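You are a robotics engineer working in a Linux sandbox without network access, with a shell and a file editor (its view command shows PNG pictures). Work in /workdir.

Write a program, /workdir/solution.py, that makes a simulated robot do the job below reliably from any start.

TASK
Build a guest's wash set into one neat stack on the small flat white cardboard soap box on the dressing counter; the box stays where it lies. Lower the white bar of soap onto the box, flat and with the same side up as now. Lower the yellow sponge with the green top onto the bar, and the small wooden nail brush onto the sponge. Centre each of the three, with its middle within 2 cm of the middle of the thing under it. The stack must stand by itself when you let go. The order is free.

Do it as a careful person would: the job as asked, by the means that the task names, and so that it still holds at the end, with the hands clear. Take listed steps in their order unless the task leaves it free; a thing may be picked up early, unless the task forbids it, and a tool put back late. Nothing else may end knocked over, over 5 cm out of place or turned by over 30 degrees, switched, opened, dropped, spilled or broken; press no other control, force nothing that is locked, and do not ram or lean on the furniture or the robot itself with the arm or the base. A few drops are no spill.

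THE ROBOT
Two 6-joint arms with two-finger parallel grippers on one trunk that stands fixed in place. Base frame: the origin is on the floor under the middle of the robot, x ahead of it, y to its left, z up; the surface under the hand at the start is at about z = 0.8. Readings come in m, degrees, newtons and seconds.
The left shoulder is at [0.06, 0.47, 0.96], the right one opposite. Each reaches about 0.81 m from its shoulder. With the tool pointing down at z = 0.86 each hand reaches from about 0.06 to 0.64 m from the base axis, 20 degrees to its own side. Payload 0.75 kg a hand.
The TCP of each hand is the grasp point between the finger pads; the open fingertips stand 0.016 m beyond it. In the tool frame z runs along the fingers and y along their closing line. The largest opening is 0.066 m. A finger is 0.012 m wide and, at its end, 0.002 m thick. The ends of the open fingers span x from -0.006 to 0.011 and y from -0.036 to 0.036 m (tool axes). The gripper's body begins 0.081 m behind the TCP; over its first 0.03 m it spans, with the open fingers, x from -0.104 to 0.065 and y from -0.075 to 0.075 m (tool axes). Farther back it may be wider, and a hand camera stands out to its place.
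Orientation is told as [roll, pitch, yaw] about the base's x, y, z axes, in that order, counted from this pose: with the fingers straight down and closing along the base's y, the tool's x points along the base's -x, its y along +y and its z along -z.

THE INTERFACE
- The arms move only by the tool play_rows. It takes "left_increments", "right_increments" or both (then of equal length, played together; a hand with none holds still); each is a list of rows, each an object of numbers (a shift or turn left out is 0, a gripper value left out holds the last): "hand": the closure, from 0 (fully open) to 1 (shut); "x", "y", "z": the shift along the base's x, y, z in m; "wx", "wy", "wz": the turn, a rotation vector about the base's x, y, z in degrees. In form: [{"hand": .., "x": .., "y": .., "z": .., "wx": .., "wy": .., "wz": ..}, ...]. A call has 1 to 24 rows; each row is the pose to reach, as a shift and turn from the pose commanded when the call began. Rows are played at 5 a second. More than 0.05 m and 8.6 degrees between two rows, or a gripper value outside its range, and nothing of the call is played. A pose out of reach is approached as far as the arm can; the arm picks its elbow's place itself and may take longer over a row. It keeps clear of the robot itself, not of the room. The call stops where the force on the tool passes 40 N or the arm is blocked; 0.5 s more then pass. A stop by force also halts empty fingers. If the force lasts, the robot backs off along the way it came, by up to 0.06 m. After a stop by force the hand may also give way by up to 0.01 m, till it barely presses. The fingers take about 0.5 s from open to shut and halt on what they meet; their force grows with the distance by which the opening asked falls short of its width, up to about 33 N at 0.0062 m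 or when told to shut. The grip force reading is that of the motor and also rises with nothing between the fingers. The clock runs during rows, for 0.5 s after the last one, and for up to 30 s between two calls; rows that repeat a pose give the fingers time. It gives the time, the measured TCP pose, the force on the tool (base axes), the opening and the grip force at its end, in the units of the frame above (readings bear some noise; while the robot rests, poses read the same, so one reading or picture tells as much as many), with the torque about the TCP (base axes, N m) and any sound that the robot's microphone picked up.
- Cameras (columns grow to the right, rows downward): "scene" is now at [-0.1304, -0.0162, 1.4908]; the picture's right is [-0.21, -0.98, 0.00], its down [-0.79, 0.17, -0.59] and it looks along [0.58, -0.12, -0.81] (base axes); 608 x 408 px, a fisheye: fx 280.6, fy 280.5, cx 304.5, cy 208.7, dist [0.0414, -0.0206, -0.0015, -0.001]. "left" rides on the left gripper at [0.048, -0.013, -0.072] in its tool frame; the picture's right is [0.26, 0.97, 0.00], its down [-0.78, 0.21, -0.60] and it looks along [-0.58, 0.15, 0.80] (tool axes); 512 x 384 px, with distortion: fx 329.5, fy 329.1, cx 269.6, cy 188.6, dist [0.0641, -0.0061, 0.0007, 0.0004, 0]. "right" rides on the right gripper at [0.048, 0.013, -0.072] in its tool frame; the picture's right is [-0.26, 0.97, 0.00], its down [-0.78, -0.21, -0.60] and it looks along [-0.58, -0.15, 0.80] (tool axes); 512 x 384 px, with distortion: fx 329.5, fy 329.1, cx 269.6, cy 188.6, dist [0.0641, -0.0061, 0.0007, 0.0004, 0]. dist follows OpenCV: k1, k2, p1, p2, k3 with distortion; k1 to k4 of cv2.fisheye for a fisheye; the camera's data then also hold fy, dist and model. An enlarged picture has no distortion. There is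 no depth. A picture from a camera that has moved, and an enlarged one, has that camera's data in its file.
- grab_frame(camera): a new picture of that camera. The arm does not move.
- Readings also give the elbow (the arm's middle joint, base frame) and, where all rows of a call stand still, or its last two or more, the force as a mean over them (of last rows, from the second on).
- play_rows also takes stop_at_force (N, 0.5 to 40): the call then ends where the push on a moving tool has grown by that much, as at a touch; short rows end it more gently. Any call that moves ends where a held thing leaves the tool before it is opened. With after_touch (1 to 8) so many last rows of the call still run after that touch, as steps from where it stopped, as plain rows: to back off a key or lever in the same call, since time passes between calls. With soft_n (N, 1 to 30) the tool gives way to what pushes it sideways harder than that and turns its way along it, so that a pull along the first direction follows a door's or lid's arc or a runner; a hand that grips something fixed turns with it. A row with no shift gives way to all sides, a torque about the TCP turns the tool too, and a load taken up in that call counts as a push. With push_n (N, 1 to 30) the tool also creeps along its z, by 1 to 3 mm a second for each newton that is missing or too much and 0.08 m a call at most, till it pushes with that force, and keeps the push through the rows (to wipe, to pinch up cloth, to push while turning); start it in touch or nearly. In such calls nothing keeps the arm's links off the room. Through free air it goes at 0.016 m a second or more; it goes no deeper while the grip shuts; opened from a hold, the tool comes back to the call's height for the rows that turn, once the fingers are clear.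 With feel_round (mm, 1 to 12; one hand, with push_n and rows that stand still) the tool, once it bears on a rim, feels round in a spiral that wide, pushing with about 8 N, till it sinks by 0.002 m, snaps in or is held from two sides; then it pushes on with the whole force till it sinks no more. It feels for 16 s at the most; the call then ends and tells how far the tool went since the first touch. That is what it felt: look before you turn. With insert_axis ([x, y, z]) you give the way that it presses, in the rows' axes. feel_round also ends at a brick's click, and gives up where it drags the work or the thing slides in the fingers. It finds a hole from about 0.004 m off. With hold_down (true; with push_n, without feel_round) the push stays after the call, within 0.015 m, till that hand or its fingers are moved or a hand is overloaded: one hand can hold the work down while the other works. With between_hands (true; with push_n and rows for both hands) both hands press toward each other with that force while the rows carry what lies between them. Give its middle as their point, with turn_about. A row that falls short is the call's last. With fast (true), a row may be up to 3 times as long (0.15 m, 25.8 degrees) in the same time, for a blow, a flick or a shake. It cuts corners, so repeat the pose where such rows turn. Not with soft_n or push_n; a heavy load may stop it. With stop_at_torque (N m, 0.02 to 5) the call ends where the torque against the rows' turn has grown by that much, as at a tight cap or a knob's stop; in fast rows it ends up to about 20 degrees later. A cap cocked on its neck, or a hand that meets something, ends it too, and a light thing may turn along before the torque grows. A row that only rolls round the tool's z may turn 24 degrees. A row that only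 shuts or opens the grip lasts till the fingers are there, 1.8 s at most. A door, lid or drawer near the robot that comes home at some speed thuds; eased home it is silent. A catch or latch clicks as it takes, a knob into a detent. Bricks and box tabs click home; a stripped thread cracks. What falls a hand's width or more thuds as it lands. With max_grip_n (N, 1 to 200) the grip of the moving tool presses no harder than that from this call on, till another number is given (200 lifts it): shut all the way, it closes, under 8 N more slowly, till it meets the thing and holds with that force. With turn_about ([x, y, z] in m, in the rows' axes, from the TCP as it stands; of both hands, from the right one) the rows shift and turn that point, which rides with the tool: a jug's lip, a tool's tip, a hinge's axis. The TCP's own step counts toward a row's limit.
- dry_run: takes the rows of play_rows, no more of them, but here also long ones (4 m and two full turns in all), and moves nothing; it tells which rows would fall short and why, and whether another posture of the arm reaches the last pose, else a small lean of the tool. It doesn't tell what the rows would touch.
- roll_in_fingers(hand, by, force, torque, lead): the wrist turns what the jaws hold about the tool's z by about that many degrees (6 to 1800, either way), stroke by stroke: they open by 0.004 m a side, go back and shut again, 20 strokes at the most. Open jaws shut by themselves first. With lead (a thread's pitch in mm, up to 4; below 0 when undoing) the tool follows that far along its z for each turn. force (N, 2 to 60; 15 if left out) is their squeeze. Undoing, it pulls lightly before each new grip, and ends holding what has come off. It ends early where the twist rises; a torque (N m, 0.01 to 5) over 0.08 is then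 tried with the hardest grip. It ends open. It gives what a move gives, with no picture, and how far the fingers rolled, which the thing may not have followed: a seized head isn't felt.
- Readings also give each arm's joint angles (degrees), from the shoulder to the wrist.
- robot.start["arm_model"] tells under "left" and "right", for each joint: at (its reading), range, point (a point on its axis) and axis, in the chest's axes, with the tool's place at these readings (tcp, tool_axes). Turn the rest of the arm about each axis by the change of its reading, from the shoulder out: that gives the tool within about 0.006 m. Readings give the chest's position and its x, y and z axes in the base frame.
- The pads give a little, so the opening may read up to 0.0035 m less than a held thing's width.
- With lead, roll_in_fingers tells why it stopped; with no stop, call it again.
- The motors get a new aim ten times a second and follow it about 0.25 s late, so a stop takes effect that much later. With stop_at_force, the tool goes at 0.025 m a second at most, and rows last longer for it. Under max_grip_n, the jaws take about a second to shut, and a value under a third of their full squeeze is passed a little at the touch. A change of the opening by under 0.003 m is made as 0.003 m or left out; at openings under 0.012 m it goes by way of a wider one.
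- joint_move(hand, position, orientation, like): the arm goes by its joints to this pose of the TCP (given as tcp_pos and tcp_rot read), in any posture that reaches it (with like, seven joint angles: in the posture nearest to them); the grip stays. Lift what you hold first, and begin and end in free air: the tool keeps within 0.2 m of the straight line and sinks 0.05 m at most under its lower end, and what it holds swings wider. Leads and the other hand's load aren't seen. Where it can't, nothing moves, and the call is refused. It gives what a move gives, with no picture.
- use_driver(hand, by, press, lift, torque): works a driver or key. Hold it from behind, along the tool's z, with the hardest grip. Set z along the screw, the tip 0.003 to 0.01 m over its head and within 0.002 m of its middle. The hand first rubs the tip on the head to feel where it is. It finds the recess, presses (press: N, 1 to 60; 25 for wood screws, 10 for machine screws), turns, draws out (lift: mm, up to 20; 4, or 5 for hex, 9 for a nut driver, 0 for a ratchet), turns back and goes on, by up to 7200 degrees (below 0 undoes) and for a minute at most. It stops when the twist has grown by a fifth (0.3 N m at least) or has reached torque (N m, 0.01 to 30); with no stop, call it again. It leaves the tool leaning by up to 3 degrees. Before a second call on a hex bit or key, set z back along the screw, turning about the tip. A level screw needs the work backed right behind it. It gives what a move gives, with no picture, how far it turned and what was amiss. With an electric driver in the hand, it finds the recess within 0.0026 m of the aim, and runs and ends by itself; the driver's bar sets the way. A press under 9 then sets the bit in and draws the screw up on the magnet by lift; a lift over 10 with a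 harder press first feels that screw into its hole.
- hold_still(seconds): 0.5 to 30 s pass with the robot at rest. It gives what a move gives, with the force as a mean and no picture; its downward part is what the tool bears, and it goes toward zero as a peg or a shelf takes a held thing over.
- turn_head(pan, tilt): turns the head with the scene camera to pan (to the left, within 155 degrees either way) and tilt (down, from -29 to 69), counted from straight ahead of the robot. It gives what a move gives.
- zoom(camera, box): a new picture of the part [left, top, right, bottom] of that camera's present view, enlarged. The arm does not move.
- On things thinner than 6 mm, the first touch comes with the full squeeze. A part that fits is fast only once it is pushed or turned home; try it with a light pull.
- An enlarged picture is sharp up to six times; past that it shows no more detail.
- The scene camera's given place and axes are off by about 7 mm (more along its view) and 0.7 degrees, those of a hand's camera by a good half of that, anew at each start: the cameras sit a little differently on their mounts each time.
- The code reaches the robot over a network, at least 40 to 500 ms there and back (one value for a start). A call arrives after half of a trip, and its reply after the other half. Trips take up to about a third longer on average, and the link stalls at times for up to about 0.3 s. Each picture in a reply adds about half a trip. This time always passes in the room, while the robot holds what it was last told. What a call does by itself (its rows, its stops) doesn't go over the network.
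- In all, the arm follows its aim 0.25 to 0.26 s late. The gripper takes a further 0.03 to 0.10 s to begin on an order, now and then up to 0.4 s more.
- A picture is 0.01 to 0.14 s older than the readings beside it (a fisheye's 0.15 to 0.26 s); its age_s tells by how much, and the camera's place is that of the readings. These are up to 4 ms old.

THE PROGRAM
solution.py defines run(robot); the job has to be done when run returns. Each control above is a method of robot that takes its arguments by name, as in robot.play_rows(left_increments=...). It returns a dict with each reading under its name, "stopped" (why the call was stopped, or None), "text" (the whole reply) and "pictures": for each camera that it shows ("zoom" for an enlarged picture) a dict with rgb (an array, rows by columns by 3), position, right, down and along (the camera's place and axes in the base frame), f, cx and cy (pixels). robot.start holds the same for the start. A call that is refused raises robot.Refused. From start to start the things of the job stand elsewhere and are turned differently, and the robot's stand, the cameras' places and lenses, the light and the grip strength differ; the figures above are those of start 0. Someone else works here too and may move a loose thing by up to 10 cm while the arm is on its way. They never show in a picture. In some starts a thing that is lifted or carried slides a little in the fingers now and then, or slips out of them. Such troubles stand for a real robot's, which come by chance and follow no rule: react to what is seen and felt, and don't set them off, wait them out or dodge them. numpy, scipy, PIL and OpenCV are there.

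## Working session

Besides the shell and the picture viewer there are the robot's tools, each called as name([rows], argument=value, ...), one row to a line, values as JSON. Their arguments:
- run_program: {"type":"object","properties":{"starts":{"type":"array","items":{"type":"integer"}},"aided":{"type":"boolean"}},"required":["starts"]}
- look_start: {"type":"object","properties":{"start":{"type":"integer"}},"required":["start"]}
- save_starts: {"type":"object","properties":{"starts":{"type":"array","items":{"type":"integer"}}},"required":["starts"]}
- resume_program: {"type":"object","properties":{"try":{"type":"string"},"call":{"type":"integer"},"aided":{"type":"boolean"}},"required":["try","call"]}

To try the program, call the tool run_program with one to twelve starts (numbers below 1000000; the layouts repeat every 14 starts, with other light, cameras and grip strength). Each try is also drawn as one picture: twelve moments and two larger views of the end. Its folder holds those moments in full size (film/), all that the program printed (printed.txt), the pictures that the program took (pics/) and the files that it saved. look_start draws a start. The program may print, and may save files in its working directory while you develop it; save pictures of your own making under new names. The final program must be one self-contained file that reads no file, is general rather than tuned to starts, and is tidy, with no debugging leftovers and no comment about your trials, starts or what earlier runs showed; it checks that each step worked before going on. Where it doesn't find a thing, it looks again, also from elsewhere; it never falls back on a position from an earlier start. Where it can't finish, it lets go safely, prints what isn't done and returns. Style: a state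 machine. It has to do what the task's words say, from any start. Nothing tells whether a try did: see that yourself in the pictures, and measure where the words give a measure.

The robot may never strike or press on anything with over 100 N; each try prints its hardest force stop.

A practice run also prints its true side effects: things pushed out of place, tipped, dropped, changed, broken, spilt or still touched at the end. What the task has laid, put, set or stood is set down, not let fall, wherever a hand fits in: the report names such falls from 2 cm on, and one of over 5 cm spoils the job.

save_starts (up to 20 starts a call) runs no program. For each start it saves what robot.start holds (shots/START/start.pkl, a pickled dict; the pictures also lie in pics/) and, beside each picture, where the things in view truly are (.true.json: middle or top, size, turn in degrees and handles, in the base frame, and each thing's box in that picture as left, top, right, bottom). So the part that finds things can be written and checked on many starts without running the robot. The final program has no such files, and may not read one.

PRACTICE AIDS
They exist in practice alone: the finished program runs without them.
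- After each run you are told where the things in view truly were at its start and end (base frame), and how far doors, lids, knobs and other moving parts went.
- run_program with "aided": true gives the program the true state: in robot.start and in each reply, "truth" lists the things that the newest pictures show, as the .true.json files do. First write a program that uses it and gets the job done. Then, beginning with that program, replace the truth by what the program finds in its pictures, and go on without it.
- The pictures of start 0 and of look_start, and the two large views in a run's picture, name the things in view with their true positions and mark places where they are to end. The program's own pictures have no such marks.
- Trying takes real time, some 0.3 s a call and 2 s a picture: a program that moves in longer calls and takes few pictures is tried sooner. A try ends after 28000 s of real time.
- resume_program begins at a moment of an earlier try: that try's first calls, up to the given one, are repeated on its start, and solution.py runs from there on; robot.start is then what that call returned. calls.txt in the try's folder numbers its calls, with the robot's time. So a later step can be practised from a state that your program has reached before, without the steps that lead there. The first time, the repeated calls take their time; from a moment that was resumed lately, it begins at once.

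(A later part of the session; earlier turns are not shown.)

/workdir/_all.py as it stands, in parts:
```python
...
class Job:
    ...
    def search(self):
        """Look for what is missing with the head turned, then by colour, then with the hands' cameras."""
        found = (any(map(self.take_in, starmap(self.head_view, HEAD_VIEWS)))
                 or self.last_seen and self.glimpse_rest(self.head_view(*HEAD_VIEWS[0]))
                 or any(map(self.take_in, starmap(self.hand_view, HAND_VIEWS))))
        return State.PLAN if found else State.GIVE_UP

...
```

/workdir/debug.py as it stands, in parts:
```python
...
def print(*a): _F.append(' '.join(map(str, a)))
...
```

run_program(starts=[28,32,33,35,37,39], aided=true)

```text
start 28: the program ran to its end; ended at 953 s after 597 calls; force stops 2, the hardest at 40 N; side effects: none; picture: runs/020_start28/film.png
truly, at the start (base frame, m): bar of soap middle [0.478, 0.004, 0.815], turned 0.0 degrees; soap box middle [0.483, 0.173, 0.817], turned -104.0 degrees; sponge middle [0.364, 0.212, 0.816]; nail brush middle [0.344, 0.008, 0.817], turned 0.0 degrees; silver bangle middle [0.585, -0.135, 0.806], turned -90.0 degrees; gold ring middle [0.62, -0.02, 0.807], turned -90.0 degrees; trinket dish middle [0.62, -0.02, 0.809], turned -90.0 degrees; wide counter drawer middle [0.491, -0.19, 0.685], slid to 0.0 (shut 0.0, open 0.41); dryer switch middle [0.652, 0.171, 0.847], slid to -0.0 (shut 0.0, open 0.014); powder brush middle [0.65, 0.39, 0.873], turned -90.0 degrees; comb middle [0.64, -0.265, 0.802], turned -52.0 degrees; top middle drawer middle [0.492, 0.28, 0.667], slid to 0.0 (shut 0.0, open 0.41)
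truly, at the end (base frame, m): bar of soap middle [0.5, 0.164, 0.849], turned 76.0 degrees; soap box middle [0.502, 0.164, 0.817], turned -106.0 degrees; sponge middle [0.359, 0.212, 0.849]; nail brush middle [0.344, 0.008, 0.817], turned 0.0 degrees; lid middle [0.625, -0.425, 0.848], turned -80.0 degrees; powder brush middle [0.65, 0.39, 0.873], turned -90.0 degrees; body butter jar middle [0.625, -0.425, 0.825], turned -80.0 degrees; pink hair roller middle [0.62, -0.55, 0.834], turned -90.0 degrees; pink hair roller middle [0.605, -0.615, 0.834], turned -90.0 degrees; toothbrush head middle [0.714, -0.395, 0.992], turned -90.0 degrees; toothbrush button middle [0.7, -0.395, 0.904], slid to -0.0 (shut 0.0, open 0.002); top middle drawer middle [0.492, 0.28, 0.667], slid to 0.0 (shut 0.0, open 0.41); comb middle [0.64, -0.265, 0.802], turned -52.0 degrees; electric toothbrush middle [0.715, -0.395, 0.884], turned -90.0 degrees
truly, parts that move: wide counter drawer slides from 0 (shut) to 410 (open) mm: 0 at the start, 0 to 0 on the way, 0 at the end; dryer switch slides from 0 (shut) to 14 (open) mm: -0 at the start, -0 to -0 on the way, -0 at the end; top middle drawer slides from 0 (shut) to 410 (open) mm: 0 at the start, 0 to 0 on the way, 0 at the end; toothbrush button slides from 0 (shut) to 2 (open) mm: -0 at the start, -0 to -0 on the way, -0 at the end; cleaner start key slides from 0 (shut) to 2 (open) mm: -0 at the start, -0 to -0 on the way, -0 at the end; jewelry cleaner lid turns from 0 (shut) to 104 (open) degrees: -0 at the start, -0 to -0 on the way, -0 at the end; second middle drawer slides from 0 (shut) to 410 (open) mm: 0 at the start, 0 to 0 on the way, 0 at the end
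CARRY: a move was stopped: stopped in row 5 (l; !! dropped soap at 75 soap(428,203,815,y80,t0); APPROACH: the hand does not settle over the so; APPROACH: a move was stopped: stopped in row 3; APPROACH: the hand does not settle over the so; APPROACH: a move was stopped: stopped in row 3; APPROACH: the sponge is not where it was; APPROACH: the sponge is not where it was; EXAMINE: the sponge is not where it was; APPROACH: the sponge is not where it was; EXAMINE: the sponge is not where it was; APPROACH: the sponge is not where it was; APPROACH: the sponge is not where it was; Not done: sponge, brush soap(-0,2,32,y2,t11)

start 32: the program ran to its end; ended at 402 s after 299 calls; force stops 0; side effects: none; picture: runs/020_start32/film.png
truly, at the start (base frame, m): bar of soap middle [0.518, 0.018, 0.815], turned 0.0 degrees; soap box middle [0.507, 0.116, 0.817], turned 149.0 degrees; sponge middle [0.467, 0.239, 0.816]; nail brush middle [0.416, -0.106, 0.817], turned 0.0 degrees; silver bangle middle [0.635, -0.135, 0.806], turned -90.0 degrees; dryer switch middle [0.702, 0.171, 0.847], slid to -0.0 (shut 0.0, open 0.014); wide counter drawer middle [0.541, -0.19, 0.685], slid to 0.0 (shut 0.0, open 0.41); gold ring middle [0.67, -0.02, 0.807], turned -90.0 degrees; trinket dish middle [0.67, -0.02, 0.809], turned -90.0 degrees; top middle drawer middle [0.542, 0.28, 0.667], slid to 0.0 (shut 0.0, open 0.41); powder brush middle [0.7, 0.39, 0.873], turned -90.0 degrees; comb middle [0.69, -0.265, 0.802], turned -52.0 degrees
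truly, at the end (base frame, m): bar of soap middle [0.516, 0.045, 0.815], turned -29.0 degrees; soap box middle [0.505, 0.12, 0.817], turned 151.0 degrees; sponge middle [0.467, 0.239, 0.816]; nail brush middle [0.416, -0.106, 0.817], turned 0.0 degrees; lid middle [0.675, -0.425, 0.848], turned -80.0 degrees; powder brush middle [0.7, 0.39, 0.873], turned -90.0 degrees; body butter jar middle [0.675, -0.425, 0.825], turned -80.0 degrees; pink hair roller middle [0.67, -0.55, 0.834], turned -90.0 degrees; pink hair roller middle [0.655, -0.615, 0.834], turned -90.0 degrees
truly, parts that move: dryer switch slides from 0 (shut) to 14 (open) mm: -0 at the start, -0 to -0 on the way, -0 at the end; wide counter drawer slides from 0 (shut) to 410 (open) mm: 0 at the start, 0 to 0 on the way, 0 at the end; top middle drawer slides from 0 (shut) to 410 (open) mm: 0 at the start, 0 to 0 on the way, 0 at the end; cleaner start key slides from 0 (shut) to 2 (open) mm: -0 at the start, -0 to -0 on the way, -0 at the end; jewelry cleaner lid turns from 0 (shut) to 104 (open) degrees: -0 at the start, -0 to -0 on the way, -0 at the end
!! dropped soap at 57 soap(516,45,815,y-29,t0); APPROACH: the hand does not settle over the so; APPROACH: the hand does not settle over the so; EXAMINE: the left hand fell short; EXAMINE: the left hand fell short; EXAMINE: the left hand fell short; EXAMINE: the left hand fell short; EXAMINE: the left hand fell short; EXAMINE: the left hand fell short; EXAMINE: the left hand fell short; EXAMINE: the left hand fell short; RETREAT: the left hand fell short; EXAMINE: the left hand fell short; Not done: soap, sponge, brush

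start 33: the program ran to its end; ended at 788 s after 521 calls; force stops 0; side effects: soap bar tipped; soap bar was dropped, not set down; picture: runs/020_start33/film.png
truly, at the start (base frame, m): bar of soap middle [0.437, -0.055, 0.815], turned 0.0 degrees; soap box middle [0.497, 0.147, 0.817], turned 102.0 degrees; sponge middle [0.361, 0.099, 0.816]; nail brush middle [0.368, 0.029, 0.817], turned 0.0 degrees; silver bangle middle [0.585, -0.135, 0.806], turned -90.0 degrees; dryer switch middle [0.652, 0.171, 0.847], slid to -0.0 (shut 0.0, open 0.014); gold ring middle [0.62, -0.02, 0.807], turned -90.0 degrees; trinket dish middle [0.62, -0.02, 0.809], turned -90.0 degrees; wide counter drawer middle [0.491, -0.19, 0.685], slid to 0.0 (shut 0.0, open 0.41); powder brush middle [0.65, 0.39, 0.873], turned -90.0 degrees; top middle drawer middle [0.492, 0.28, 0.667], slid to 0.0 (shut 0.0, open 0.41); comb middle [0.64, -0.265, 0.802], turned -52.0 degrees; plum hair dryer middle [0.687, 0.227, 0.833], turned -90.0 degrees
truly, at the end (base frame, m): bar of soap middle [0.469, 0.089, 0.828], turned 102.0 degrees; soap box middle [0.505, 0.148, 0.817], turned 106.0 degrees; sponge middle [0.391, 0.11, 0.816]; nail brush middle [0.404, 0.018, 0.817], turned 22.0 degrees; lid middle [0.625, -0.425, 0.848], turned -80.0 degrees; powder brush middle [0.65, 0.39, 0.873], turned -90.0 degrees; body butter jar middle [0.625, -0.425, 0.825], turned -80.0 degrees; pink hair roller middle [0.62, -0.55, 0.834], turned -90.0 degrees; toothbrush head middle [0.714, -0.395, 0.992], turned -90.0 degrees; pink hair roller middle [0.605, -0.615, 0.834], turned -90.0 degrees
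truly, parts that move: dryer switch slides from 0 (shut) to 14 (open) mm: -0 at the start, -0 to -0 on the way, -0 at the end; wide counter drawer slides from 0 (shut) to 410 (open) mm: 0 at the start, 0 to 0 on the way, 0 at the end; top middle drawer slides from 0 (shut) to 410 (open) mm: 0 at the start, 0 to 0 on the way, 0 at the end; cleaner start key slides from 0 (shut) to 2 (open) mm: -0 at the start, -0 to -0 on the way, -0 at the end; jewelry cleaner lid turns from 0 (shut) to 104 (open) degrees: -0 at the start, -0 to -0 on the way, -0 at the end; toothbrush button slides from 0 (shut) to 2 (open) mm: -0 at the start, -0 to -0 on the way, -0 at the end
!! dropped soap at 61 soap(455,95,826,y103,t48; APPROACH: the left hand fell short; APPROACH: the left hand fell short; EXAMINE: the soap is not where it was; APPROACH: the soap is not where it was; APPROACH: the soap is not where it was; APPROACH: the soap is not where it was; APPROACH: the soap has moved; APPROACH: the left hand fell short; APPROACH: the soap is not where it was; APPROACH: the soap has moved; RETREAT: the right hand fell short; RETREAT: the right hand fell short; RETREAT: the right hand fell short; RETREAT: the right hand fell short; RETREAT: the right hand fell short; RETREAT: the right hand fell short; RETREAT: the right hand fell short; RETREAT: the right hand fell short; RETREAT: the right hand fell short; RETREAT: the right hand fell short; RETREAT: the right hand fell short; RETREAT: the right hand fell short; RETREAT: the right hand fell short; Not done: sponge, brush

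start 35: the program ran to its end; ended at 631 s after 390 calls; force stops 0; side effects: none; picture: runs/020_start35/film.png
truly, at the start (base frame, m): bar of soap middle [0.498, 0.005, 0.815], turned 0.0 degrees; soap box middle [0.416, 0.115, 0.817], turned 166.0 degrees; sponge middle [0.429, 0.208, 0.816]; nail brush middle [0.321, 0.028, 0.817], turned 0.0 degrees; silver bangle middle [0.585, -0.135, 0.806], turned -90.0 degrees; gold ring middle [0.62, -0.02, 0.807], turned -90.0 degrees; trinket dish middle [0.62, -0.02, 0.809], turned -90.0 degrees; powder brush middle [0.65, 0.39, 0.873], turned -90.0 degrees; dryer switch middle [0.652, 0.171, 0.847], slid to -0.0 (shut 0.0, open 0.014); wide counter drawer middle [0.491, -0.19, 0.685], slid to 0.0 (shut 0.0, open 0.41); top middle drawer middle [0.492, 0.28, 0.667], slid to 0.0 (shut 0.0, open 0.41); comb middle [0.64, -0.265, 0.802], turned -52.0 degrees; plum hair dryer middle [0.687, 0.227, 0.833], turned -90.0 degrees; cleaner start key middle [0.757, -0.17, 0.902], slid to -0.0 (shut 0.0, open 0.002)
truly, at the end (base frame, m): bar of soap middle [0.417, 0.118, 0.849], turned -13.0 degrees; soap box middle [0.416, 0.115, 0.817], turned 166.0 degrees; sponge middle [0.414, 0.118, 0.879]; nail brush middle [0.408, 0.124, 0.912], turned -16.0 degrees; lid middle [0.625, -0.425, 0.848], turned -80.0 degrees; powder brush middle [0.65, 0.39, 0.873], turned -90.0 degrees; body butter jar middle [0.625, -0.425, 0.825], turned -80.0 degrees; pink hair roller middle [0.62, -0.55, 0.834], turned -90.0 degrees; pink hair roller middle [0.605, -0.615, 0.834], turned -90.0 degrees; toothbrush head middle [0.714, -0.395, 0.992], turned -90.0 degrees; toothbrush button middle [0.7, -0.395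, 0.904], slid to -0.0 (shut 0.0, open 0.002); top middle drawer middle [0.492, 0.28, 0.667], slid to 0.0 (shut 0.0, open 0.41); comb middle [0.64, -0.265, 0.802], turned -52.0 degrees; electric toothbrush middle [0.715, -0.395, 0.884], turned -90.0 degrees
truly, parts that move: dryer switch slides from 0 (shut) to 14 (open) mm: -0 at the start, -0 to -0 on the way, -0 at the end; wide counter drawer slides from 0 (shut) to 410 (open) mm: 0 at the start, 0 to 0 on the way, 0 at the end; top middle drawer slides from 0 (shut) to 410 (open) mm: 0 at the start, 0 to 0 on the way, 0 at the end; cleaner start key slides from 0 (shut) to 2 (open) mm: -0 at the start, -0 to -0 on the way, -0 at the end; toothbrush button slides from 0 (shut) to 2 (open) mm: -0 at the start, -0 to -0 on the way, -0 at the end; jewelry cleaner lid turns from 0 (shut) to 104 (open) degrees: -0 at the start, -0 to -0 on the way, -0 at the end; second middle drawer slides from 0 (shut) to 410 (open) mm: 0 at the start, 0 to 0 on the way, 0 at the end
!! dropped sponge at 74 soap(416,118,849,y-14,; GRASP: the sponge is not in the fingers; !! dropped brush at 90 soap(416,118,849,y-14,t; The stack stands. soap(0,3,32,y1,t0) sponge(-3,-1,30,y-4,t+2) brush(-7,4,33,y1,t4)

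start 37: the program ran to its end; ended at 505 s after 377 calls; force stops 0; side effects: none; picture: runs/020_start37/film.png
truly, at the start (base frame, m): bar of soap middle [0.486, -0.106, 0.815], turned 0.0 degrees; soap box middle [0.412, 0.07, 0.817], turned -169.0 degrees; sponge middle [0.39, 0.291, 0.816]; nail brush middle [0.361, 0.175, 0.817], turned 0.0 degrees; pink hair roller middle [0.605, -0.565, 0.834], turned -90.0 degrees; pink hair roller middle [0.62, -0.5, 0.834], turned -90.0 degrees; top right drawer middle [0.492, -0.6, 0.668], slid to 0.0 (shut 0.0, open 0.41); powder brush middle [0.65, 0.44, 0.873], turned -90.0 degrees; hand mirror middle [0.642, -0.7, 0.806], turned -48.0 degrees; dryer switch middle [0.652, 0.221, 0.847], slid to -0.0 (shut 0.0, open 0.014); roller heater switch middle [0.735, -0.624, 0.862], slid to 0.0 (shut 0.0, open 0.018); lid middle [0.625, -0.375, 0.848], turned -80.0 degrees; top middle drawer middle [0.492, 0.33, 0.667], slid to 0.0 (shut 0.0, open 0.41); body butter jar middle [0.625, -0.375, 0.825], turned -80.0 degrees; plum hair dryer middle [0.687, 0.277, 0.833], turned -90.0 degrees; pink hair roller middle [0.791, -0.632, 0.864], turned -90.0 degrees
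truly, at the end (base frame, m): bar of soap middle [0.41, 0.072, 0.849], turned 11.0 degrees; soap box middle [0.412, 0.07, 0.817], turned -169.0 degrees; sponge middle [0.457, 0.278, 0.833]; nail brush middle [0.361, 0.175, 0.817], turned 0.0 degrees; lid middle [0.625, -0.375, 0.848], turned -80.0 degrees; powder brush middle [0.65, 0.44, 0.873], turned -90.0 degrees; pink hair roller middle [0.62, -0.5, 0.834], turned -90.0 degrees; pink hair roller middle [0.605, -0.565, 0.834], turned -90.0 degrees; body butter jar middle [0.625, -0.375, 0.825], turned -80.0 degrees; toothbrush head middle [0.714, -0.345, 0.992], turned -90.0 degrees; top middle drawer middle [0.492, 0.33, 0.667], slid to 0.0 (shut 0.0, open 0.41); toothbrush button middle [0.7, -0.345, 0.904], slid to -0.0 (shut 0.0, open 0.002); dryer switch middle [0.652, 0.221, 0.847], slid to -0.0 (shut 0.0, open 0.014)
truly, parts that move: top right drawer slides from 0 (shut) to 410 (open) mm: 0 at the start, 0 to 0 on the way, 0 at the end; dryer switch slides from 0 (shut) to 14 (open) mm: -0 at the start, -0 to -0 on the way, -0 at the end; roller heater switch slides from 0 (shut) to 18 (open) mm: 0 at the start, 0 to 0 on the way, 0 at the end; top middle drawer slides from 0 (shut) to 410 (open) mm: 0 at the start, 0 to 0 on the way, 0 at the end; toothbrush button slides from 0 (shut) to 2 (open) mm: -0 at the start, -0 to -0 on the way, -0 at the end; wide counter drawer slides from 0 (shut) to 410 (open) mm: 0 at the start, 0 to 0 on the way, 0 at the end; cleaner start key slides from 0 (shut) to 2 (open) mm: -0 at the start, -0 to -0 on the way, -0 at the end; jewelry cleaner lid turns from 0 (shut) to 104 (open) degrees: -0 at the start, -0 to -0 on the way, -0 at the end
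APPROACH: the soap is not where it was; CARRY: a move was stopped: stopped in row 6 (l; APPROACH: the sponge is not where it was; APPROACH: the sponge is not where it was; EXAMINE: the sponge is not where it was; EXAMINE: the sponge is not where it was; EXAMINE: the sponge is not where it was; EXAMINE: the sponge is not where it was; EXAMINE: the sponge is not where it was; EXAMINE: the sponge is not where it was; EXAMINE: the sponge is not where it was; EXAMINE: the sponge is not where it was; EXAMINE: the sponge is not where it was; Not done: sponge, brush soap(-2,2,32,y0,t0)

start 39: the program ran to its end; ended at 214 s after 135 calls; force stops 0; side effects: none; picture: runs/020_start39/film.png
truly, at the start (base frame, m): bar of soap middle [0.399, -0.025, 0.815], turned 0.0 degrees; soap box middle [0.465, 0.119, 0.817], turned 172.0 degrees; sponge middle [0.353, 0.139, 0.816]; nail brush middle [0.475, 0.047, 0.817], turned 0.0 degrees; dryer switch middle [0.652, 0.221, 0.847], slid to -0.0 (shut 0.0, open 0.014); silver bangle middle [0.585, -0.085, 0.806], turned -90.0 degrees; powder brush middle [0.65, 0.44, 0.873], turned -90.0 degrees; wide counter drawer middle [0.491, -0.14, 0.685], slid to 0.0 (shut 0.0, open 0.41); gold ring middle [0.62, 0.03, 0.807], turned -90.0 degrees; trinket dish middle [0.62, 0.03, 0.809], turned -90.0 degrees; top middle drawer middle [0.492, 0.33, 0.667], slid to 0.0 (shut 0.0, open 0.41)
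truly, at the end (base frame, m): bar of soap middle [0.399, -0.025, 0.815], turned 0.0 degrees; soap box middle [0.465, 0.119, 0.817], turned 172.0 degrees; sponge middle [0.353, 0.139, 0.816]; nail brush middle [0.479, 0.024, 0.817], turned 27.0 degrees; lid middle [0.625, -0.375, 0.848], turned -80.0 degrees; powder brush middle [0.65, 0.44, 0.873], turned -90.0 degrees; pink hair roller middle [0.62, -0.5, 0.834], turned -90.0 degrees; body butter jar middle [0.625, -0.375, 0.825], turned -80.0 degrees; pink hair roller middle [0.605, -0.565, 0.834], turned -90.0 degrees; toothbrush head middle [0.714, -0.345, 0.992], turned -90.0 degrees; toothbrush button middle [0.7, -0.345, 0.904], slid to -0.0 (shut 0.0, open 0.002); top middle drawer middle [0.492, 0.33, 0.667], slid to 0.0 (shut 0.0, open 0.41); dryer switch middle [0.652, 0.221, 0.847], slid to -0.0 (shut 0.0, open 0.014)
truly, parts that move: dryer switch slides from 0 (shut) to 14 (open) mm: -0 at the start, -0 to -0 on the way, -0 at the end; wide counter drawer slides from 0 (shut) to 410 (open) mm: 0 at the start, 0 to 0 on the way, 0 at the end; top middle drawer slides from 0 (shut) to 410 (open) mm: 0 at the start, 0 to 0 on the way, 0 at the end; toothbrush button slides from 0 (shut) to 2 (open) mm: -0 at the start, -0 to -0 on the way, -0 at the end; cleaner start key slides from 0 (shut) to 2 (open) mm: -0 at the start, -0 to -0 on the way, -0 at the end; jewelry cleaner lid turns from 0 (shut) to 104 (open) degrees: -0 at the start, -0 to -0 on the way, -0 at the end
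CARRY: a move was stopped: stopped in row 6 (l; EXAMINE: the left hand fell short; EXAMINE: the left hand fell short; EXAMINE: the left hand fell short; Not done: soap, sponge, brush
```

```bash
cd /workdir; cat > ev.py <<'E'
import sys,glob,re
for r in sys.argv[1:]:
  for f in sorted(glob.glob(f'runs/{r}*/log.txt')):
    print('==',f[5:-8]); last=''
    for l in open(f):
        l=re.sub(r'\s+',' ',l.rstrip()).replace('[ ','[').replace('. ',' ').replace('.]',']').replace('np.float64','')
        if l.startswith(' MOVE'): print(' M',re.sub(r' \(.*\) ',' ',l[6:]).replace(',800,',','),end=';')
        elif l.startswith(' ASKEW'): n=l.split()[1]; print('\n',l.split('|')[0],re.search(n+r'\(.*?\)',l)[0])
        elif l.startswith(' GLIMPSE'): print(' G',l[9:].split('}')[0],end=';')
        elif l.startswith('!!'): print('\n',l)
        elif not l.startswith(' ') and 'injected' not in l: print('\n *',l[:70],end=';')
    print()
E
python ev.py 020
```

```text
== 020_start28
 M soap left 0 28 (498,181,834,y75);
 * CARRY: a move was stopped: stopped in row 5 (left hand): the held thin; M soap left 0 28 (498,181,834,y75);
 !! dropped soap at 75 soap(428,203,815,y80,t0) box(484,172,817,y-104,t0) sponge(345,210,816,y-174,t+0) brush(344,8,817,y0,t0)
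 M soap left 0 20 (499,180,834,y75);
 * APPROACH: the hand does not settle over the soap; M soap left 0 10 (500,180,834,y75);
 * APPROACH: a move was stopped: stopped in row 3 (left hand): the force ; M soap left 0 20 (475,335,y30);
  ASKEW soap [419 200.1 805.7 80.1 0.3 2.1]  soap(428,203,815,y80,t0)

 * APPROACH: the hand does not settle over the soap; M soap left 0 35 (475,335,y30);
  ASKEW soap [419.9 205.8 804.6 80.1 2.3 0.8]  soap(428,203,815,y80,t0)

 * APPROACH: a move was stopped: stopped in row 3 (left hand): the force ; M soap left 0 0 (460,335,y105);
  ASKEW soap [419.5 208.1 804.1 80.2 3 0.6]  soap(428,203,815,y80,t0)
 M soap left 0 10 (517,171,834,y74); M sponge left 45 13 (515,172,864,y74);
 * APPROACH: the sponge is not where it was; M sponge left -45 13 (515,172,864,y-105);
 * APPROACH: the sponge is not where it was; M sponge left 45 13 (460,335,y-60);
  ASKEW sponge None  sponge(359,212,849,y-4,t+33)

 * EXAMINE: the sponge is not where it was; M sponge left -45 13 (385,155,y-105);
  ASKEW sponge [334.8 204.6 809.7 27.2 15.8 -10.4]  sponge(359,212,849,y-4,t+33)

 * APPROACH: the sponge is not where it was; M sponge left 45 18 (535,305,y150);
  ASKEW sponge None  sponge(359,212,849,y-4,t+33)

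 * EXAMINE: the sponge is not where it was; M sponge left -45 18 (385,155,y-105);
  ASKEW sponge [343 201.3 822.5 18.8 -25.4 -3.9]  sponge(359,212,849,y-4,t+33)

 * APPROACH: the sponge is not where it was; M sponge left -45 18 (385,155,y-105);
  ASKEW sponge [340.4 199.3 819.3 13.9 -24.8 8.9]  sponge(359,212,849,y-4,t+33)

 * APPROACH: the sponge is not where it was; M sponge left -45 18 (385,155,y-105);
 * Not done: sponge, brush;
== 020_start32
 M soap left 0 35 (516,124,834,y160);
 !! dropped soap at 57 soap(516,45,815,y-29,t0) box(508,117,817,y151,t0) sponge(467,239,816,y180,t+0) brush(416,-106,817,y0,t0)
 M soap left 0 35 (516,126,834,y162);
 * APPROACH: the hand does not settle over the soap; M soap left 0 35 (515,128,834,y162);
 * APPROACH: the hand does not settle over the soap; M soap left 0 28 (415,20,y90);
 * EXAMINE: the left hand fell short; M soap left 0 28 (415,20,y90);
 * EXAMINE: the left hand fell short; M soap left 0 35 (430,35,y-180);
 * EXAMINE: the left hand fell short; M soap left 0 28 (415,20,y90);
 * EXAMINE: the left hand fell short; M soap left 0 20 (415,20,y90);
 * EXAMINE: the left hand fell short; M soap left 0 20 (415,35,y90);
 * EXAMINE: the left hand fell short; M soap left 0 35 (415,35,y90);
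 * EXAMINE: the left hand fell short; M soap left 0 28 (415,35,y90);
 * EXAMINE: the left hand fell short;
 * RETREAT: the left hand fell short; M soap left 0 20 (415,35,y90);
 * EXAMINE: the left hand fell short; M soap left 0 20 (415,35,y90);
 * Not done: soap, sponge, brush;
== 020_start33
 M soap right 0 20 (370,-70,y-90); M soap left 0 28 (516,149,834,y102);
 !! dropped soap at 61 soap(455,95,826,y103,t48) box(498,147,817,y103,t0) sponge(361,99,816,y180,t+0) brush(368,29,817,y0,t0)
 G True {'soap': 2; M soap left 0 20 (370,230,y90);
  ASKEW soap [470.1 102.9 827.4 101.3 19.9 -72.9]  soap(455,95,826,y103,t48)

 * APPROACH: the left hand fell short; G True {'soap': 4; M soap left 0 10 (370,230,y90);
  ASKEW soap [470.5 100.4 826.9 100.7 3.4 -75.7]  soap(455,95,826,y103,t48)

 * APPROACH: the left hand fell short; G False {'soap': 6; M soap left 0 20 (370,230,y90);
  ASKEW soap None  soap(455,95,826,y103,t48)

 * EXAMINE: the soap is not where it was; G False {'soap': 7; M soap left 0 35 (370,230,y90);
  ASKEW soap [467.3 103 822.8 100.5 15 -53.5]  soap(455,95,826,y103,t48)

 * APPROACH: the soap is not where it was; G False {'soap': 9; M soap left 0 35 (370,230,y90);
  ASKEW soap [206.8 254.6 807.7 91.4 46.9 14.9]  soap(455,95,826,y103,t48)

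 * APPROACH: the soap is not where it was; G False {'soap': 11; M soap left 0 28 (370,230,y90);
  ASKEW soap [467.3 102.7 823.4 101.9 14.2 -54.6]  soap(455,95,826,y103,t48)

 * APPROACH: the soap is not where it was; G False {'soap': 13; M soap left 0 28 (370,230,y90);
  ASKEW soap [467.6 102.6 823.3 101.3 14.6 -54.4]  soap(455,95,826,y103,t48)

 * APPROACH: the soap has moved; G False {'soap': 15; M soap left 0 28 (370,245,y90);
  ASKEW soap [468.6 100.6 825.5 101.5 5 -62.5]  soap(455,95,826,y103,t48)

 * APPROACH: the left hand fell short; G False {'soap': 17; M soap left 0 10 (370,245,y90);
  ASKEW soap [467.5 102.4 823.6 101.9 14.3 -54.9]  soap(455,95,826,y103,t48)

 * APPROACH: the soap is not where it was; G False {'soap': 19; M soap left 0 35 (370,245,y90);
  ASKEW soap [468.5 101.8 825.4 102 11 -62.8]  soap(455,95,826,y103,t48)

 * APPROACH: the soap has moved;
 * RETREAT: the right hand fell short;
 * RETREAT: the right hand fell short;
 * RETREAT: the right hand fell short;
 * RETREAT: the right hand fell short;
 * RETREAT: the right hand fell short;
 * RETREAT: the right hand fell short;
 * RETREAT: the right hand fell short;
 * RETREAT: the right hand fell short;
 * RETREAT: the right hand fell short;
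 * RETREAT: the right hand fell short;
 * RETREAT: the right hand fell short;
 * RETREAT: the right hand fell short;
 * RETREAT: the right hand fell short;
 * Not done: sponge, brush;
== 020_start35
 M soap left 0 28 (409,114,834,y166); M sponge left 45 13 (409,115,864,y165);
 !! dropped sponge at 74 soap(416,118,849,y-14,t0) box(416,115,817,y166,t0) sponge(296,214,816,y-111,t+0) brush(321,28,817,y0,t0)
 M sponge left 45 13 (409,115,864,y165);
 * GRASP: the sponge is not in the fingers; M sponge left 45 18 (409,115,864,y165); M brush left 0 20 (406,115,896,y166);
 !! dropped brush at 90 soap(416,118,849,y-14,t0) box(416,115,817,y166,t0) sponge(413,118,880,y163,t+0) brush(312,47,817,y-12,t0)
 M brush left 0 28 (406,115,896,y167);
 * The stack stands.;
== 020_start37
 M soap right 0 35 (417,66,834,y-170);
 * APPROACH: the soap is not where it was; M soap right 0 20 (370,-70,y-90); M soap left 0 28 (418,66,834,y-170); M sponge left 45 13 (417,67,864,y11);
 * CARRY: a move was stopped: stopped in row 6 (left hand): the held thin; M sponge left 45 13 (418,67,864,y11);
 * APPROACH: the sponge is not where it was; M sponge left 45 13 (418,67,864,y11);
 * APPROACH: the sponge is not where it was; M sponge left -45 13 (400,320,y165);
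  ASKEW sponge None  sponge(457,278,833,y121,t+16)

 * EXAMINE: the sponge is not where it was; M sponge left -45 13 (400,320,y165);
  ASKEW sponge None  sponge(457,278,833,y121,t+16)

 * EXAMINE: the sponge is not where it was; M sponge left -45 18 (400,335,y0);
  ASKEW sponge None  sponge(457,278,833,y121,t+16)

 * EXAMINE: the sponge is not where it was; M sponge left -45 13 (400,320,y165);
  ASKEW sponge None  sponge(457,278,833,y121,t+16)

 * EXAMINE: the sponge is not where it was; M sponge left -45 18 (400,335,y0);
  ASKEW sponge None  sponge(457,278,833,y121,t+16)

 * EXAMINE: the sponge is not where it was; M sponge left 45 18 (385,320,y0);
  ASKEW sponge None  sponge(457,278,833,y121,t+16)

 * EXAMINE: the sponge is not where it was; M sponge left 45 18 (385,320,y0);
  ASKEW sponge None  sponge(457,278,833,y121,t+16)

 * EXAMINE: the sponge is not where it was; M sponge left -45 18 (400,335,y0);
  ASKEW sponge None  sponge(457,278,833,y121,t+16)

 * EXAMINE: the sponge is not where it was; M sponge left -45 13 (400,320,y165);
  ASKEW sponge None  sponge(457,278,833,y121,t+16)

 * EXAMINE: the sponge is not where it was; M sponge left -45 13 (400,320,y165);
 * Not done: sponge, brush;
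== 020_start39
 M brush left 0 10 (355,275,y90);
 * CARRY: a move was stopped: stopped in row 6 (left hand): the held thin; G True {'brush': 2; M brush left 0 35 (370,275,y60);
 * EXAMINE: the left hand fell short; G True {'brush': 3; M brush left 0 35 (370,275,y60);
 * EXAMINE: the left hand fell short; G True {'brush': 4; M brush left 0 28 (355,335,y-90);
 * EXAMINE: the left hand fell short; G False {'brush': 5;
 * Not done: soap, sponge, brush;
```

```bash
cd /workdir && wc -l src/*.py && cat mk.sh && cat src/p1_base.py src/p2_vision.py
```

```text
  149 src/p1_base.py
  204 src/p2_vision.py
  213 src/p3_survey.py
  209 src/p4_plan.py
  291 src/p5_arm.py
  302 src/p6_job.py
 1368 total
#!/bin/bash
cd /workdir; cat src/p*.py > solution.py; [ "$1" = final ] || cat debug.py >> solution.py; python -c "import solution"
"""Stack a bar of soap, a sponge and a nail brush on a soap box with two arms.

The head camera surveys the counter, a planner picks the next move (straight onto the stack, or by
way of a free spot where one arm cannot reach both ends), and the hand camera steers each grasp
and measures each target. A new survey after every move checks the outcome.
"""
from collections import Counter
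from contextlib import suppress
from copy import copy
from dataclasses import astuple, dataclass, replace
from enum import Enum, auto
from itertools import product, starmap

import cv2
import numpy as np
from scipy.linalg import block_diag
from scipy.ndimage import gaussian_filter1d, map_coordinates, maximum_filter1d, minimum_filter, minimum_filter1d
from scipy.spatial.transform import Rotation

COUNTER_Z = 0.8
LAYERS = ("box", "soap", "sponge", "brush")
UP = np.array([0.0, 0.0, 1.0])


# ---------------------------------------------------------------------------------- geometry

def turn(vector):
    """Rotation matrix of a rotation vector in degrees."""
    return cv2.Rodrigues(np.radians(np.asarray(vector, float)))[0]


def turn_vector(matrix):
    return Rotation.from_matrix(matrix).as_rotvec(degrees=True)


def attitude(yaw, lean=0.0, roll=0.0):
    """The tool's axes; with no angles the fingers point down and close along the base's y."""
    angles = np.stack(np.broadcast_arrays(roll, lean, yaw), axis=-1)
    return Rotation.from_euler("xyz", angles, degrees=True).as_matrix() * [-1, 1, -1]


def angles_of(axes):
    """The yaw, lean and roll of the tool's axes."""
    return Rotation.from_matrix(axes * [-1, 1, -1]).as_euler("xyz", degrees=True)[::-1]


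def compose(outer, inner):
    """Chain two frames, each a pair of axes and origin."""
    return outer[0] @ inner[0], outer[0] @ inner[1] + outer[1]


def inverse(frame):
    return frame[0].T, -frame[0].T @ frame[1]


def raised(frame, height):
    return frame[0], frame[1] + UP * height


def wrap(angle, period=360.0):
    return (angle + period / 2) % period - period / 2


def ramp(value, low, high):
    """0 at low, 1 at high, straight between."""
    return np.clip((value - low) / (high - low), 0.0, 1.0)


def rounded_solid(length, width, corner, profile):
    """Vertices of a convex solid: rounded rectangles at the (height, inset) pairs of profile."""
    vertices = []
    for (height, inset), quarter, step in product(profile, range(4), range(7)):
        radius = max(corner - inset, 0.0)
        angle, diagonal = np.radians(90 * quarter + 15 * step), np.radians(90 * quarter + 45)
        vertices.append([
            np.sign(np.cos(diagonal)) * (length / 2 - inset - radius) + radius * np.cos(angle),
            np.sign(np.sin(diagonal)) * (width / 2 - inset - radius) + radius * np.sin(angle),
            height])
    return np.array(vertices)


@dataclass(frozen=True)
class Shape:
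    """A thing's size and outline; its frame lies in the middle of its underside, x lengthwise."""
    size: tuple
    colour: str
    vertices: np.ndarray


SHAPES = {
    "box": Shape((0.092, 0.062, 0.034), "carton", rounded_solid(
        0.092, 0.061, 0.007, [(0.0, 0.0025), (0.004, 0.0), (0.031, 0.0), (0.034, 0.0025)])),
    "soap": Shape((0.087, 0.057, 0.030), "white", rounded_solid(
        0.087, 0.055, 0.023, [(0.015 + 0.015 * np.sin(a), 0.011 * (1 - np.cos(a)))
                               for a in np.radians(np.arange(-90, 91, 15))])),
    "sponge": Shape((0.096, 0.066, 0.032), "sponge", rounded_solid(
        0.096, 0.0655, 0.0075, [(0.0, 0.0015), (0.003, 0.0), (0.029, 0.0), (0.032, 0.0015)])),
    "brush": Shape((0.095, 0.036, 0.034), "wood", rounded_solid(
        0.095, 0.036, 0.012, [(0.010, 0.0025), (0.014, 0.0), (0.030, 0.0), (0.034, 0.0025)])),
}


@dataclass(frozen=True)
class Spot:
    """Where a thing lies: the middle of its underside, its heading and its tilts about x and y."""
    x: float
    y: float
    z: float
    yaw: float
    tilt_x: float = 0.0
    tilt_y: float = 0.0

    @property
    def point(self):
        return np.array([self.x, self.y, self.z])

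    @property
    def frame(self):
        return turn([self.tilt_x, self.tilt_y, 0]) @ turn(UP * self.yaw), self.point

    @property
    def is_flat(self):
        return self.tilt_x == self.tilt_y == 0

    def lifted(self, pose, height):
        """A pose, moved away from the thing's top."""
        return pose[0], pose[1] + self.frame[0][:, 2] * height

    def moved(self, dx, dy, dyaw=0.0):
        return replace(self, x=self.x + dx, y=self.y + dy, yaw=wrap(self.yaw + dyaw))

    def distance(self, other):
        return float(np.hypot(self.x - other.x, self.y - other.y))


def footprint(name, inset=0.0):
    """Points spread over a thing's underside, in its frame."""
    length, width = np.array(SHAPES[name].size[:2]) / 2 - inset
    return np.array(list(product(np.linspace(-length, length, 5), (-width, 0.0, width), [0.0])))


def placed(points, frame):
    return points @ frame[0].T + frame[1]


def over(points, name, spot):
    """Whether any of the points is over the named thing at a spot."""
    local = placed(np.atleast_2d(points), inverse(spot.frame))
    return bool(np.all(np.abs(local[:, :2]) < np.array(SHAPES[name].size[:2]) / 2, axis=1).any())

# ------------------------------------------------------------------------------------ vision

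class View:
    """A picture with its camera, and maps of how well each pixel fits each thing's colour."""

    def __init__(self, picture, offset=0.0, counter=None):
        self.picture = picture
        self.position = np.asarray(picture["position"], float) + offset
        self.axes = np.array([picture[axis] for axis in ("right", "down", "along")], float)
        self.rgb = cv2.GaussianBlur(picture["rgb"].astype(np.float32), (0, 0), 0.9)
        self.height, self.width = self.rgb.shape[:2]
        self.hidden = np.zeros((self.height, self.width), np.uint8)
        self.pixels_per_m = picture["f"] * abs(self.axes[2, 2]) / (self.position[2] - COUNTER_Z)
        self._classify(counter)

    def _classify(self, counter):
        """Colours count relative to the counter's, which takes out the light's cast."""
        log = np.log(self.rgb + 4)
        tones = np.dstack([log[..., 0] - log[..., 1], log[..., 2] - log[..., 1], log.mean(2)])
        samples = tones[::4, ::4].reshape(-1, 3)
        samples = samples[samples[:, 2] > np.percentile(samples[:, 2], 90) - 0.8]
        share = 30 if counter is None else 5
        counter = np.median(samples, axis=0) if counter is None else counter
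        for _ in range(3):
            near = np.linalg.norm(samples[:, :2] - counter[:2], axis=1)
            counter = np.median(samples[near <= max(0.05, np.percentile(near, share))], axis=0)
        self.counter = counter
        red, blue, light = np.moveaxis(tones - counter, 2, 0)
        lit = ramp(light, -1.0, -0.7)
        white = ramp(blue - red, 0.04, 0.12) * ramp(red, -0.2, -0.14) * ramp(blue, 0.34, 0.26) * lit
        green = ramp(red, -0.2, -0.4) * ramp(blue, 0.0, -0.1)
        yellow = ramp(blue + red, -0.2, -0.4) * ramp(blue, -0.25, -0.4)
        wood = ramp(red - blue, 0.13, 0.27) * ramp(red, 0.03, 0.09) * ramp(red, 0.45, 0.35) * lit
        self.tones = red, blue, light
        self.maps = {
            "white": white,
            "sponge": np.maximum(green, yellow),
            "wood": wood * (1 - yellow),
            "dark": ramp(light, -0.8, -1.2) * (1 - green),
            "counter": ramp(np.hypot(red, blue), 0.1, 0.06) * ramp(light, -0.7, -0.5)}
        lettering = cv2.getStructuringElement(cv2.MORPH_ELLIPSE, (int(0.005 * self.pixels_per_m) * 2 + 1,) * 2)
        self.maps["carton"] = cv2.morphologyEx(white, cv2.MORPH_CLOSE, lettering)
        ink = ramp(cv2.morphologyEx(light, cv2.MORPH_BLACKHAT, lettering), 0.1, 0.25)
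        self.maps["print"] = cv2.dilate(ink, lettering)

    def shifted(self, motion):
        """The same picture with its camera moved by a frame."""
        twin = copy(self)
        twin.position, twin.axes = motion[0] @ self.position + motion[1], self.axes @ motion[0].T
        return twin

    def project(self, points):
        local = (points - self.position) @ self.axes.T
        flat = local[..., :2] / np.maximum(local[..., 2:], 0.005)
        radius = np.maximum(np.linalg.norm(flat, axis=-1, keepdims=True), 1e-9)
        picture = self.picture
        if picture.get("model") == "fisheye":
            angle = np.arctan(radius)
            flat = flat * angle * np.polyval([*picture["dist"][::-1], 1], angle ** 2) / radius
        elif picture.get("model") == "radial":
            k1, k2 = picture["dist"][:2]
            flat = flat * np.polyval([k2, k1, 1], np.minimum(radius, 1.5) ** 2)
        return flat * [picture["f"], picture.get("fy", picture["f"])] + [picture["cx"], picture["cy"]]

    def outline(self, vertices, frame, count=90):
        """Points of a convex solid, in its own frame, evenly spread along its outline."""
        pixels = self.project(placed(vertices, frame))
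        loop = cv2.convexHull(pixels.astype(np.float32), returnPoints=False).ravel()
        loop = np.append(loop, loop[0])
        arc = np.append(0, np.cumsum(np.linalg.norm(np.diff(vertices[loop], axis=0), axis=1)))
        steps = (np.arange(count) + 0.5) * arc[-1] / count
        return np.column_stack([np.interp(steps, arc, vertices[loop, axis]) for axis in range(3)])

    def silhouette(self, vertices, frame):
        mask = np.zeros((self.height, self.width), np.uint8)
        hull = cv2.convexHull(self.project(placed(vertices, frame)).astype(np.float32))
        return cv2.fillConvexPoly(mask, np.int32(hull * 8), 1, shift=3)

    def sample(self, image, pixels, outside=0.0):
        return map_coordinates(image, [pixels[..., 1], pixels[..., 0]], output=np.float32, order=1, cval=outside)


def find_edges(view, colour, pixels, blocked, backdrop, span):
    """Seek along an outline's normals for a sharp edge with the colour inside and not outside.

    Against the backdrop, which has that colour too, any sharp edge counts. Gives the normals, the
    distance to the edge along each, its strength, and which were in sight.
    """
    tangents = np.roll(pixels, -1, axis=0) - np.roll(pixels, 1, axis=0)
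    normals = tangents[:, ::-1] * [1, -1] / (np.linalg.norm(tangents, axis=1, keepdims=True) + 1e-9)
    normals *= np.sign(np.sum(normals * (pixels - pixels.mean(axis=0))))
    rim = int(np.clip(np.median(np.linalg.norm(np.diff(pixels, axis=0), axis=1)) * 1.5, 3, 14))
    steps = np.arange(-span - rim - 2, span + 6.01, 0.5)
    lines = pixels[:, None] + steps[:, None] * normals[:, None]
    clear = view.sample(blocked, lines, outside=1.0) < 0.01
    usable = minimum_filter1d(clear, 13, axis=1) & (np.abs(steps) <= span)
    share = gaussian_filter1d(view.sample(view.maps[colour], lines), 2, axis=1)
    inside = maximum_filter1d(share, 2 * rim + 1, axis=1, origin=rim)
    outside = np.roll(share * (1 - view.sample(backdrop, lines)), -6, axis=1)
    gate = np.maximum(inside - outside, 0) * usable
    colours = np.stack([view.sample(view.rgb[..., channel], lines) for channel in range(3)])
    contrast = np.linalg.norm(gaussian_filter1d(np.log(colours + 30), 1.5, axis=2, order=1), axis=0)
    merit = gate * np.sqrt(contrast) * (1 - 0.4 * (steps / span) ** 2)
    best = np.argmax(merit, axis=1)
    strength = (gate * ramp(contrast, 0.003, 0.012))[np.arange(len(pixels)), best]
    peak = (contrast * (np.abs(steps - steps[best][:, None]) <= 2)) ** 4 + 1e-20
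    return normals, peak @ steps / peak.sum(axis=1), strength, usable[:, np.argmin(np.abs(steps))]


def fit(view, shapes, frames_of, mean, information, spans, start=None):
    """Move solids until their outlines lie on the picture's edges, seeking within each span in turn.

    frames_of turns the parameters into a frame for each solid; mean and information are the prior.
    Gives the parameters, their information matrix and the support for each solid.
    """
    values = np.array(mean if start is None else start, float)
    probes = np.diag(0.02 / np.sqrt(np.diag(information)))
    for span in spans:
        frames = frames_of(values)
        probed = [frames_of(values + probe) for probe in probes]
        masks = {name: view.silhouette(shapes[name].vertices, frame) for name, frame in frames.items()}
        rows, misses, weights, support = [], [], [], {}
        for name, frame in frames.items():
            points = view.outline(shapes[name].vertices, frame)
            pixels = view.project(placed(points, frame))
            normals, miss, strength, in_sight = find_edges(
                view, shapes[name].colour, pixels, *surroundings(view, name, frames, masks, span), span)
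            shifts = [view.project(placed(points, moved[name])) - pixels for moved in probed]
            rows.append(np.einsum("knc,nc->nk", shifts, normals) / np.diag(probes))
            misses.append(miss)
            weights.append(ramp(strength, 0.15, 0.5))
            on_edge = in_sight & (strength > 0.2) & (np.abs(miss) < 2.5)
            support[name] = Support(in_sight.mean(), on_edge.sum() / max(in_sight.sum(), 1))
        rows, misses, weights = np.vstack(rows), np.concatenate(misses), np.concatenate(weights)
        change, scale = np.zeros(len(values)), max(0.8, span / 4)
        for softness in (4, 2, 1, 1):
            trust = weights / (1 + ((misses - rows @ change) / (softness * scale)) ** 2) / (3 * scale) ** 2
            posterior = information + rows.T @ (rows * trust[:, None])
            change = np.linalg.solve(posterior, rows.T @ (trust * misses) + information @ (mean - values))
        values = values + change
    return values, posterior, support


def surroundings(view, name, frames, masks, span):
    """The pixels in which a solid's outline cannot be seen, and those with its own colour behind it.

    The soap's faint rim against the white box counts only in the last, fine steps of a fit, and
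    the box's rim close beside it not at all.
    """
    blocked, backdrop, point = view.hidden.copy(), np.zeros_like(view.hidden), frames[name][1]
    margin = np.ones((int(0.005 * view.pixels_per_m) * 2 + 1,) * 2)
    for other in frames.keys() - {name}:
        other_point = frames[other][1]
        if abs(other_point[2] - point[2]) > 0.02:
            in_front = other_point[2] > point[2]
        else:
            in_front = np.linalg.norm(other_point - view.position) < np.linalg.norm(point - view.position)
        alike, fine = {name, other} == {"soap", "box"}, span < 0.004 * view.pixels_per_m
        if alike and fine and in_front:
            blocked |= cv2.dilate(masks[other], margin)
        elif alike and fine:
            backdrop |= cv2.dilate(masks[other], margin)
        elif alike or in_front:
            blocked |= masks[other]
    return blocked, backdrop


def lettering(view, frame):
    """Where the lettering on the soap's top lies off its middle, in its frame; None if none shows."""
    cell = 0.0004
    points = np.stack(np.broadcast_arrays(np.arange(-0.032, 0.032, cell)[:, None],
                                          np.arange(-0.014, 0.014, cell), 0.0), axis=-1)
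    pixels = view.project(placed(points + UP * SHAPES["soap"].size[2], frame))
    clear = minimum_filter(view.sample(view.hidden, pixels, outside=1.0) < 0.01, 9)
    ink = cv2.morphologyEx(view.sample(view.tones[2], pixels), cv2.MORPH_BLACKHAT, np.ones((9, 9)))
    ink = ramp(ink, 0.035, 0.06) * clear
    if ink.sum() * cell ** 2 < 2e-5:
        return None
    return np.average(points.reshape(-1, 3), axis=0, weights=ink.ravel()) * [clear.mean() > 0.9, 1, 0]


def rocked(view, spot):
    """The soap's spot, tilted about its middle as its lettering shows; its outline tells too little."""
    offset, half = lettering(view, spot.frame), SHAPES["soap"].size[2] / 2
    if offset is None or np.linalg.norm(offset * [0.5, 1, 0]) < 0.0016:
        return spot
    top = spot.frame[0] @ (offset + UP * half)
    top /= np.linalg.norm(top)
    tilt = np.degrees(np.cross(UP, top) / np.sinc(np.arccos(top[2]) / np.pi))
    return Spot(*(placed(UP * half, spot.frame) - top * half), spot.yaw, *tilt[:2])


@dataclass(frozen=True)
class Support:
    """The share of an outline that is in sight, and the share of that which lies on edges."""
    in_sight: float
    confirmed: float


def confirmed(support):
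    """The share of all outlines in sight that lies on edges; little in sight counts for less."""
    return sum(share.in_sight * share.confirmed for share in support.values()) / max(
        sum(share.in_sight for share in support.values()), 0.35)
```

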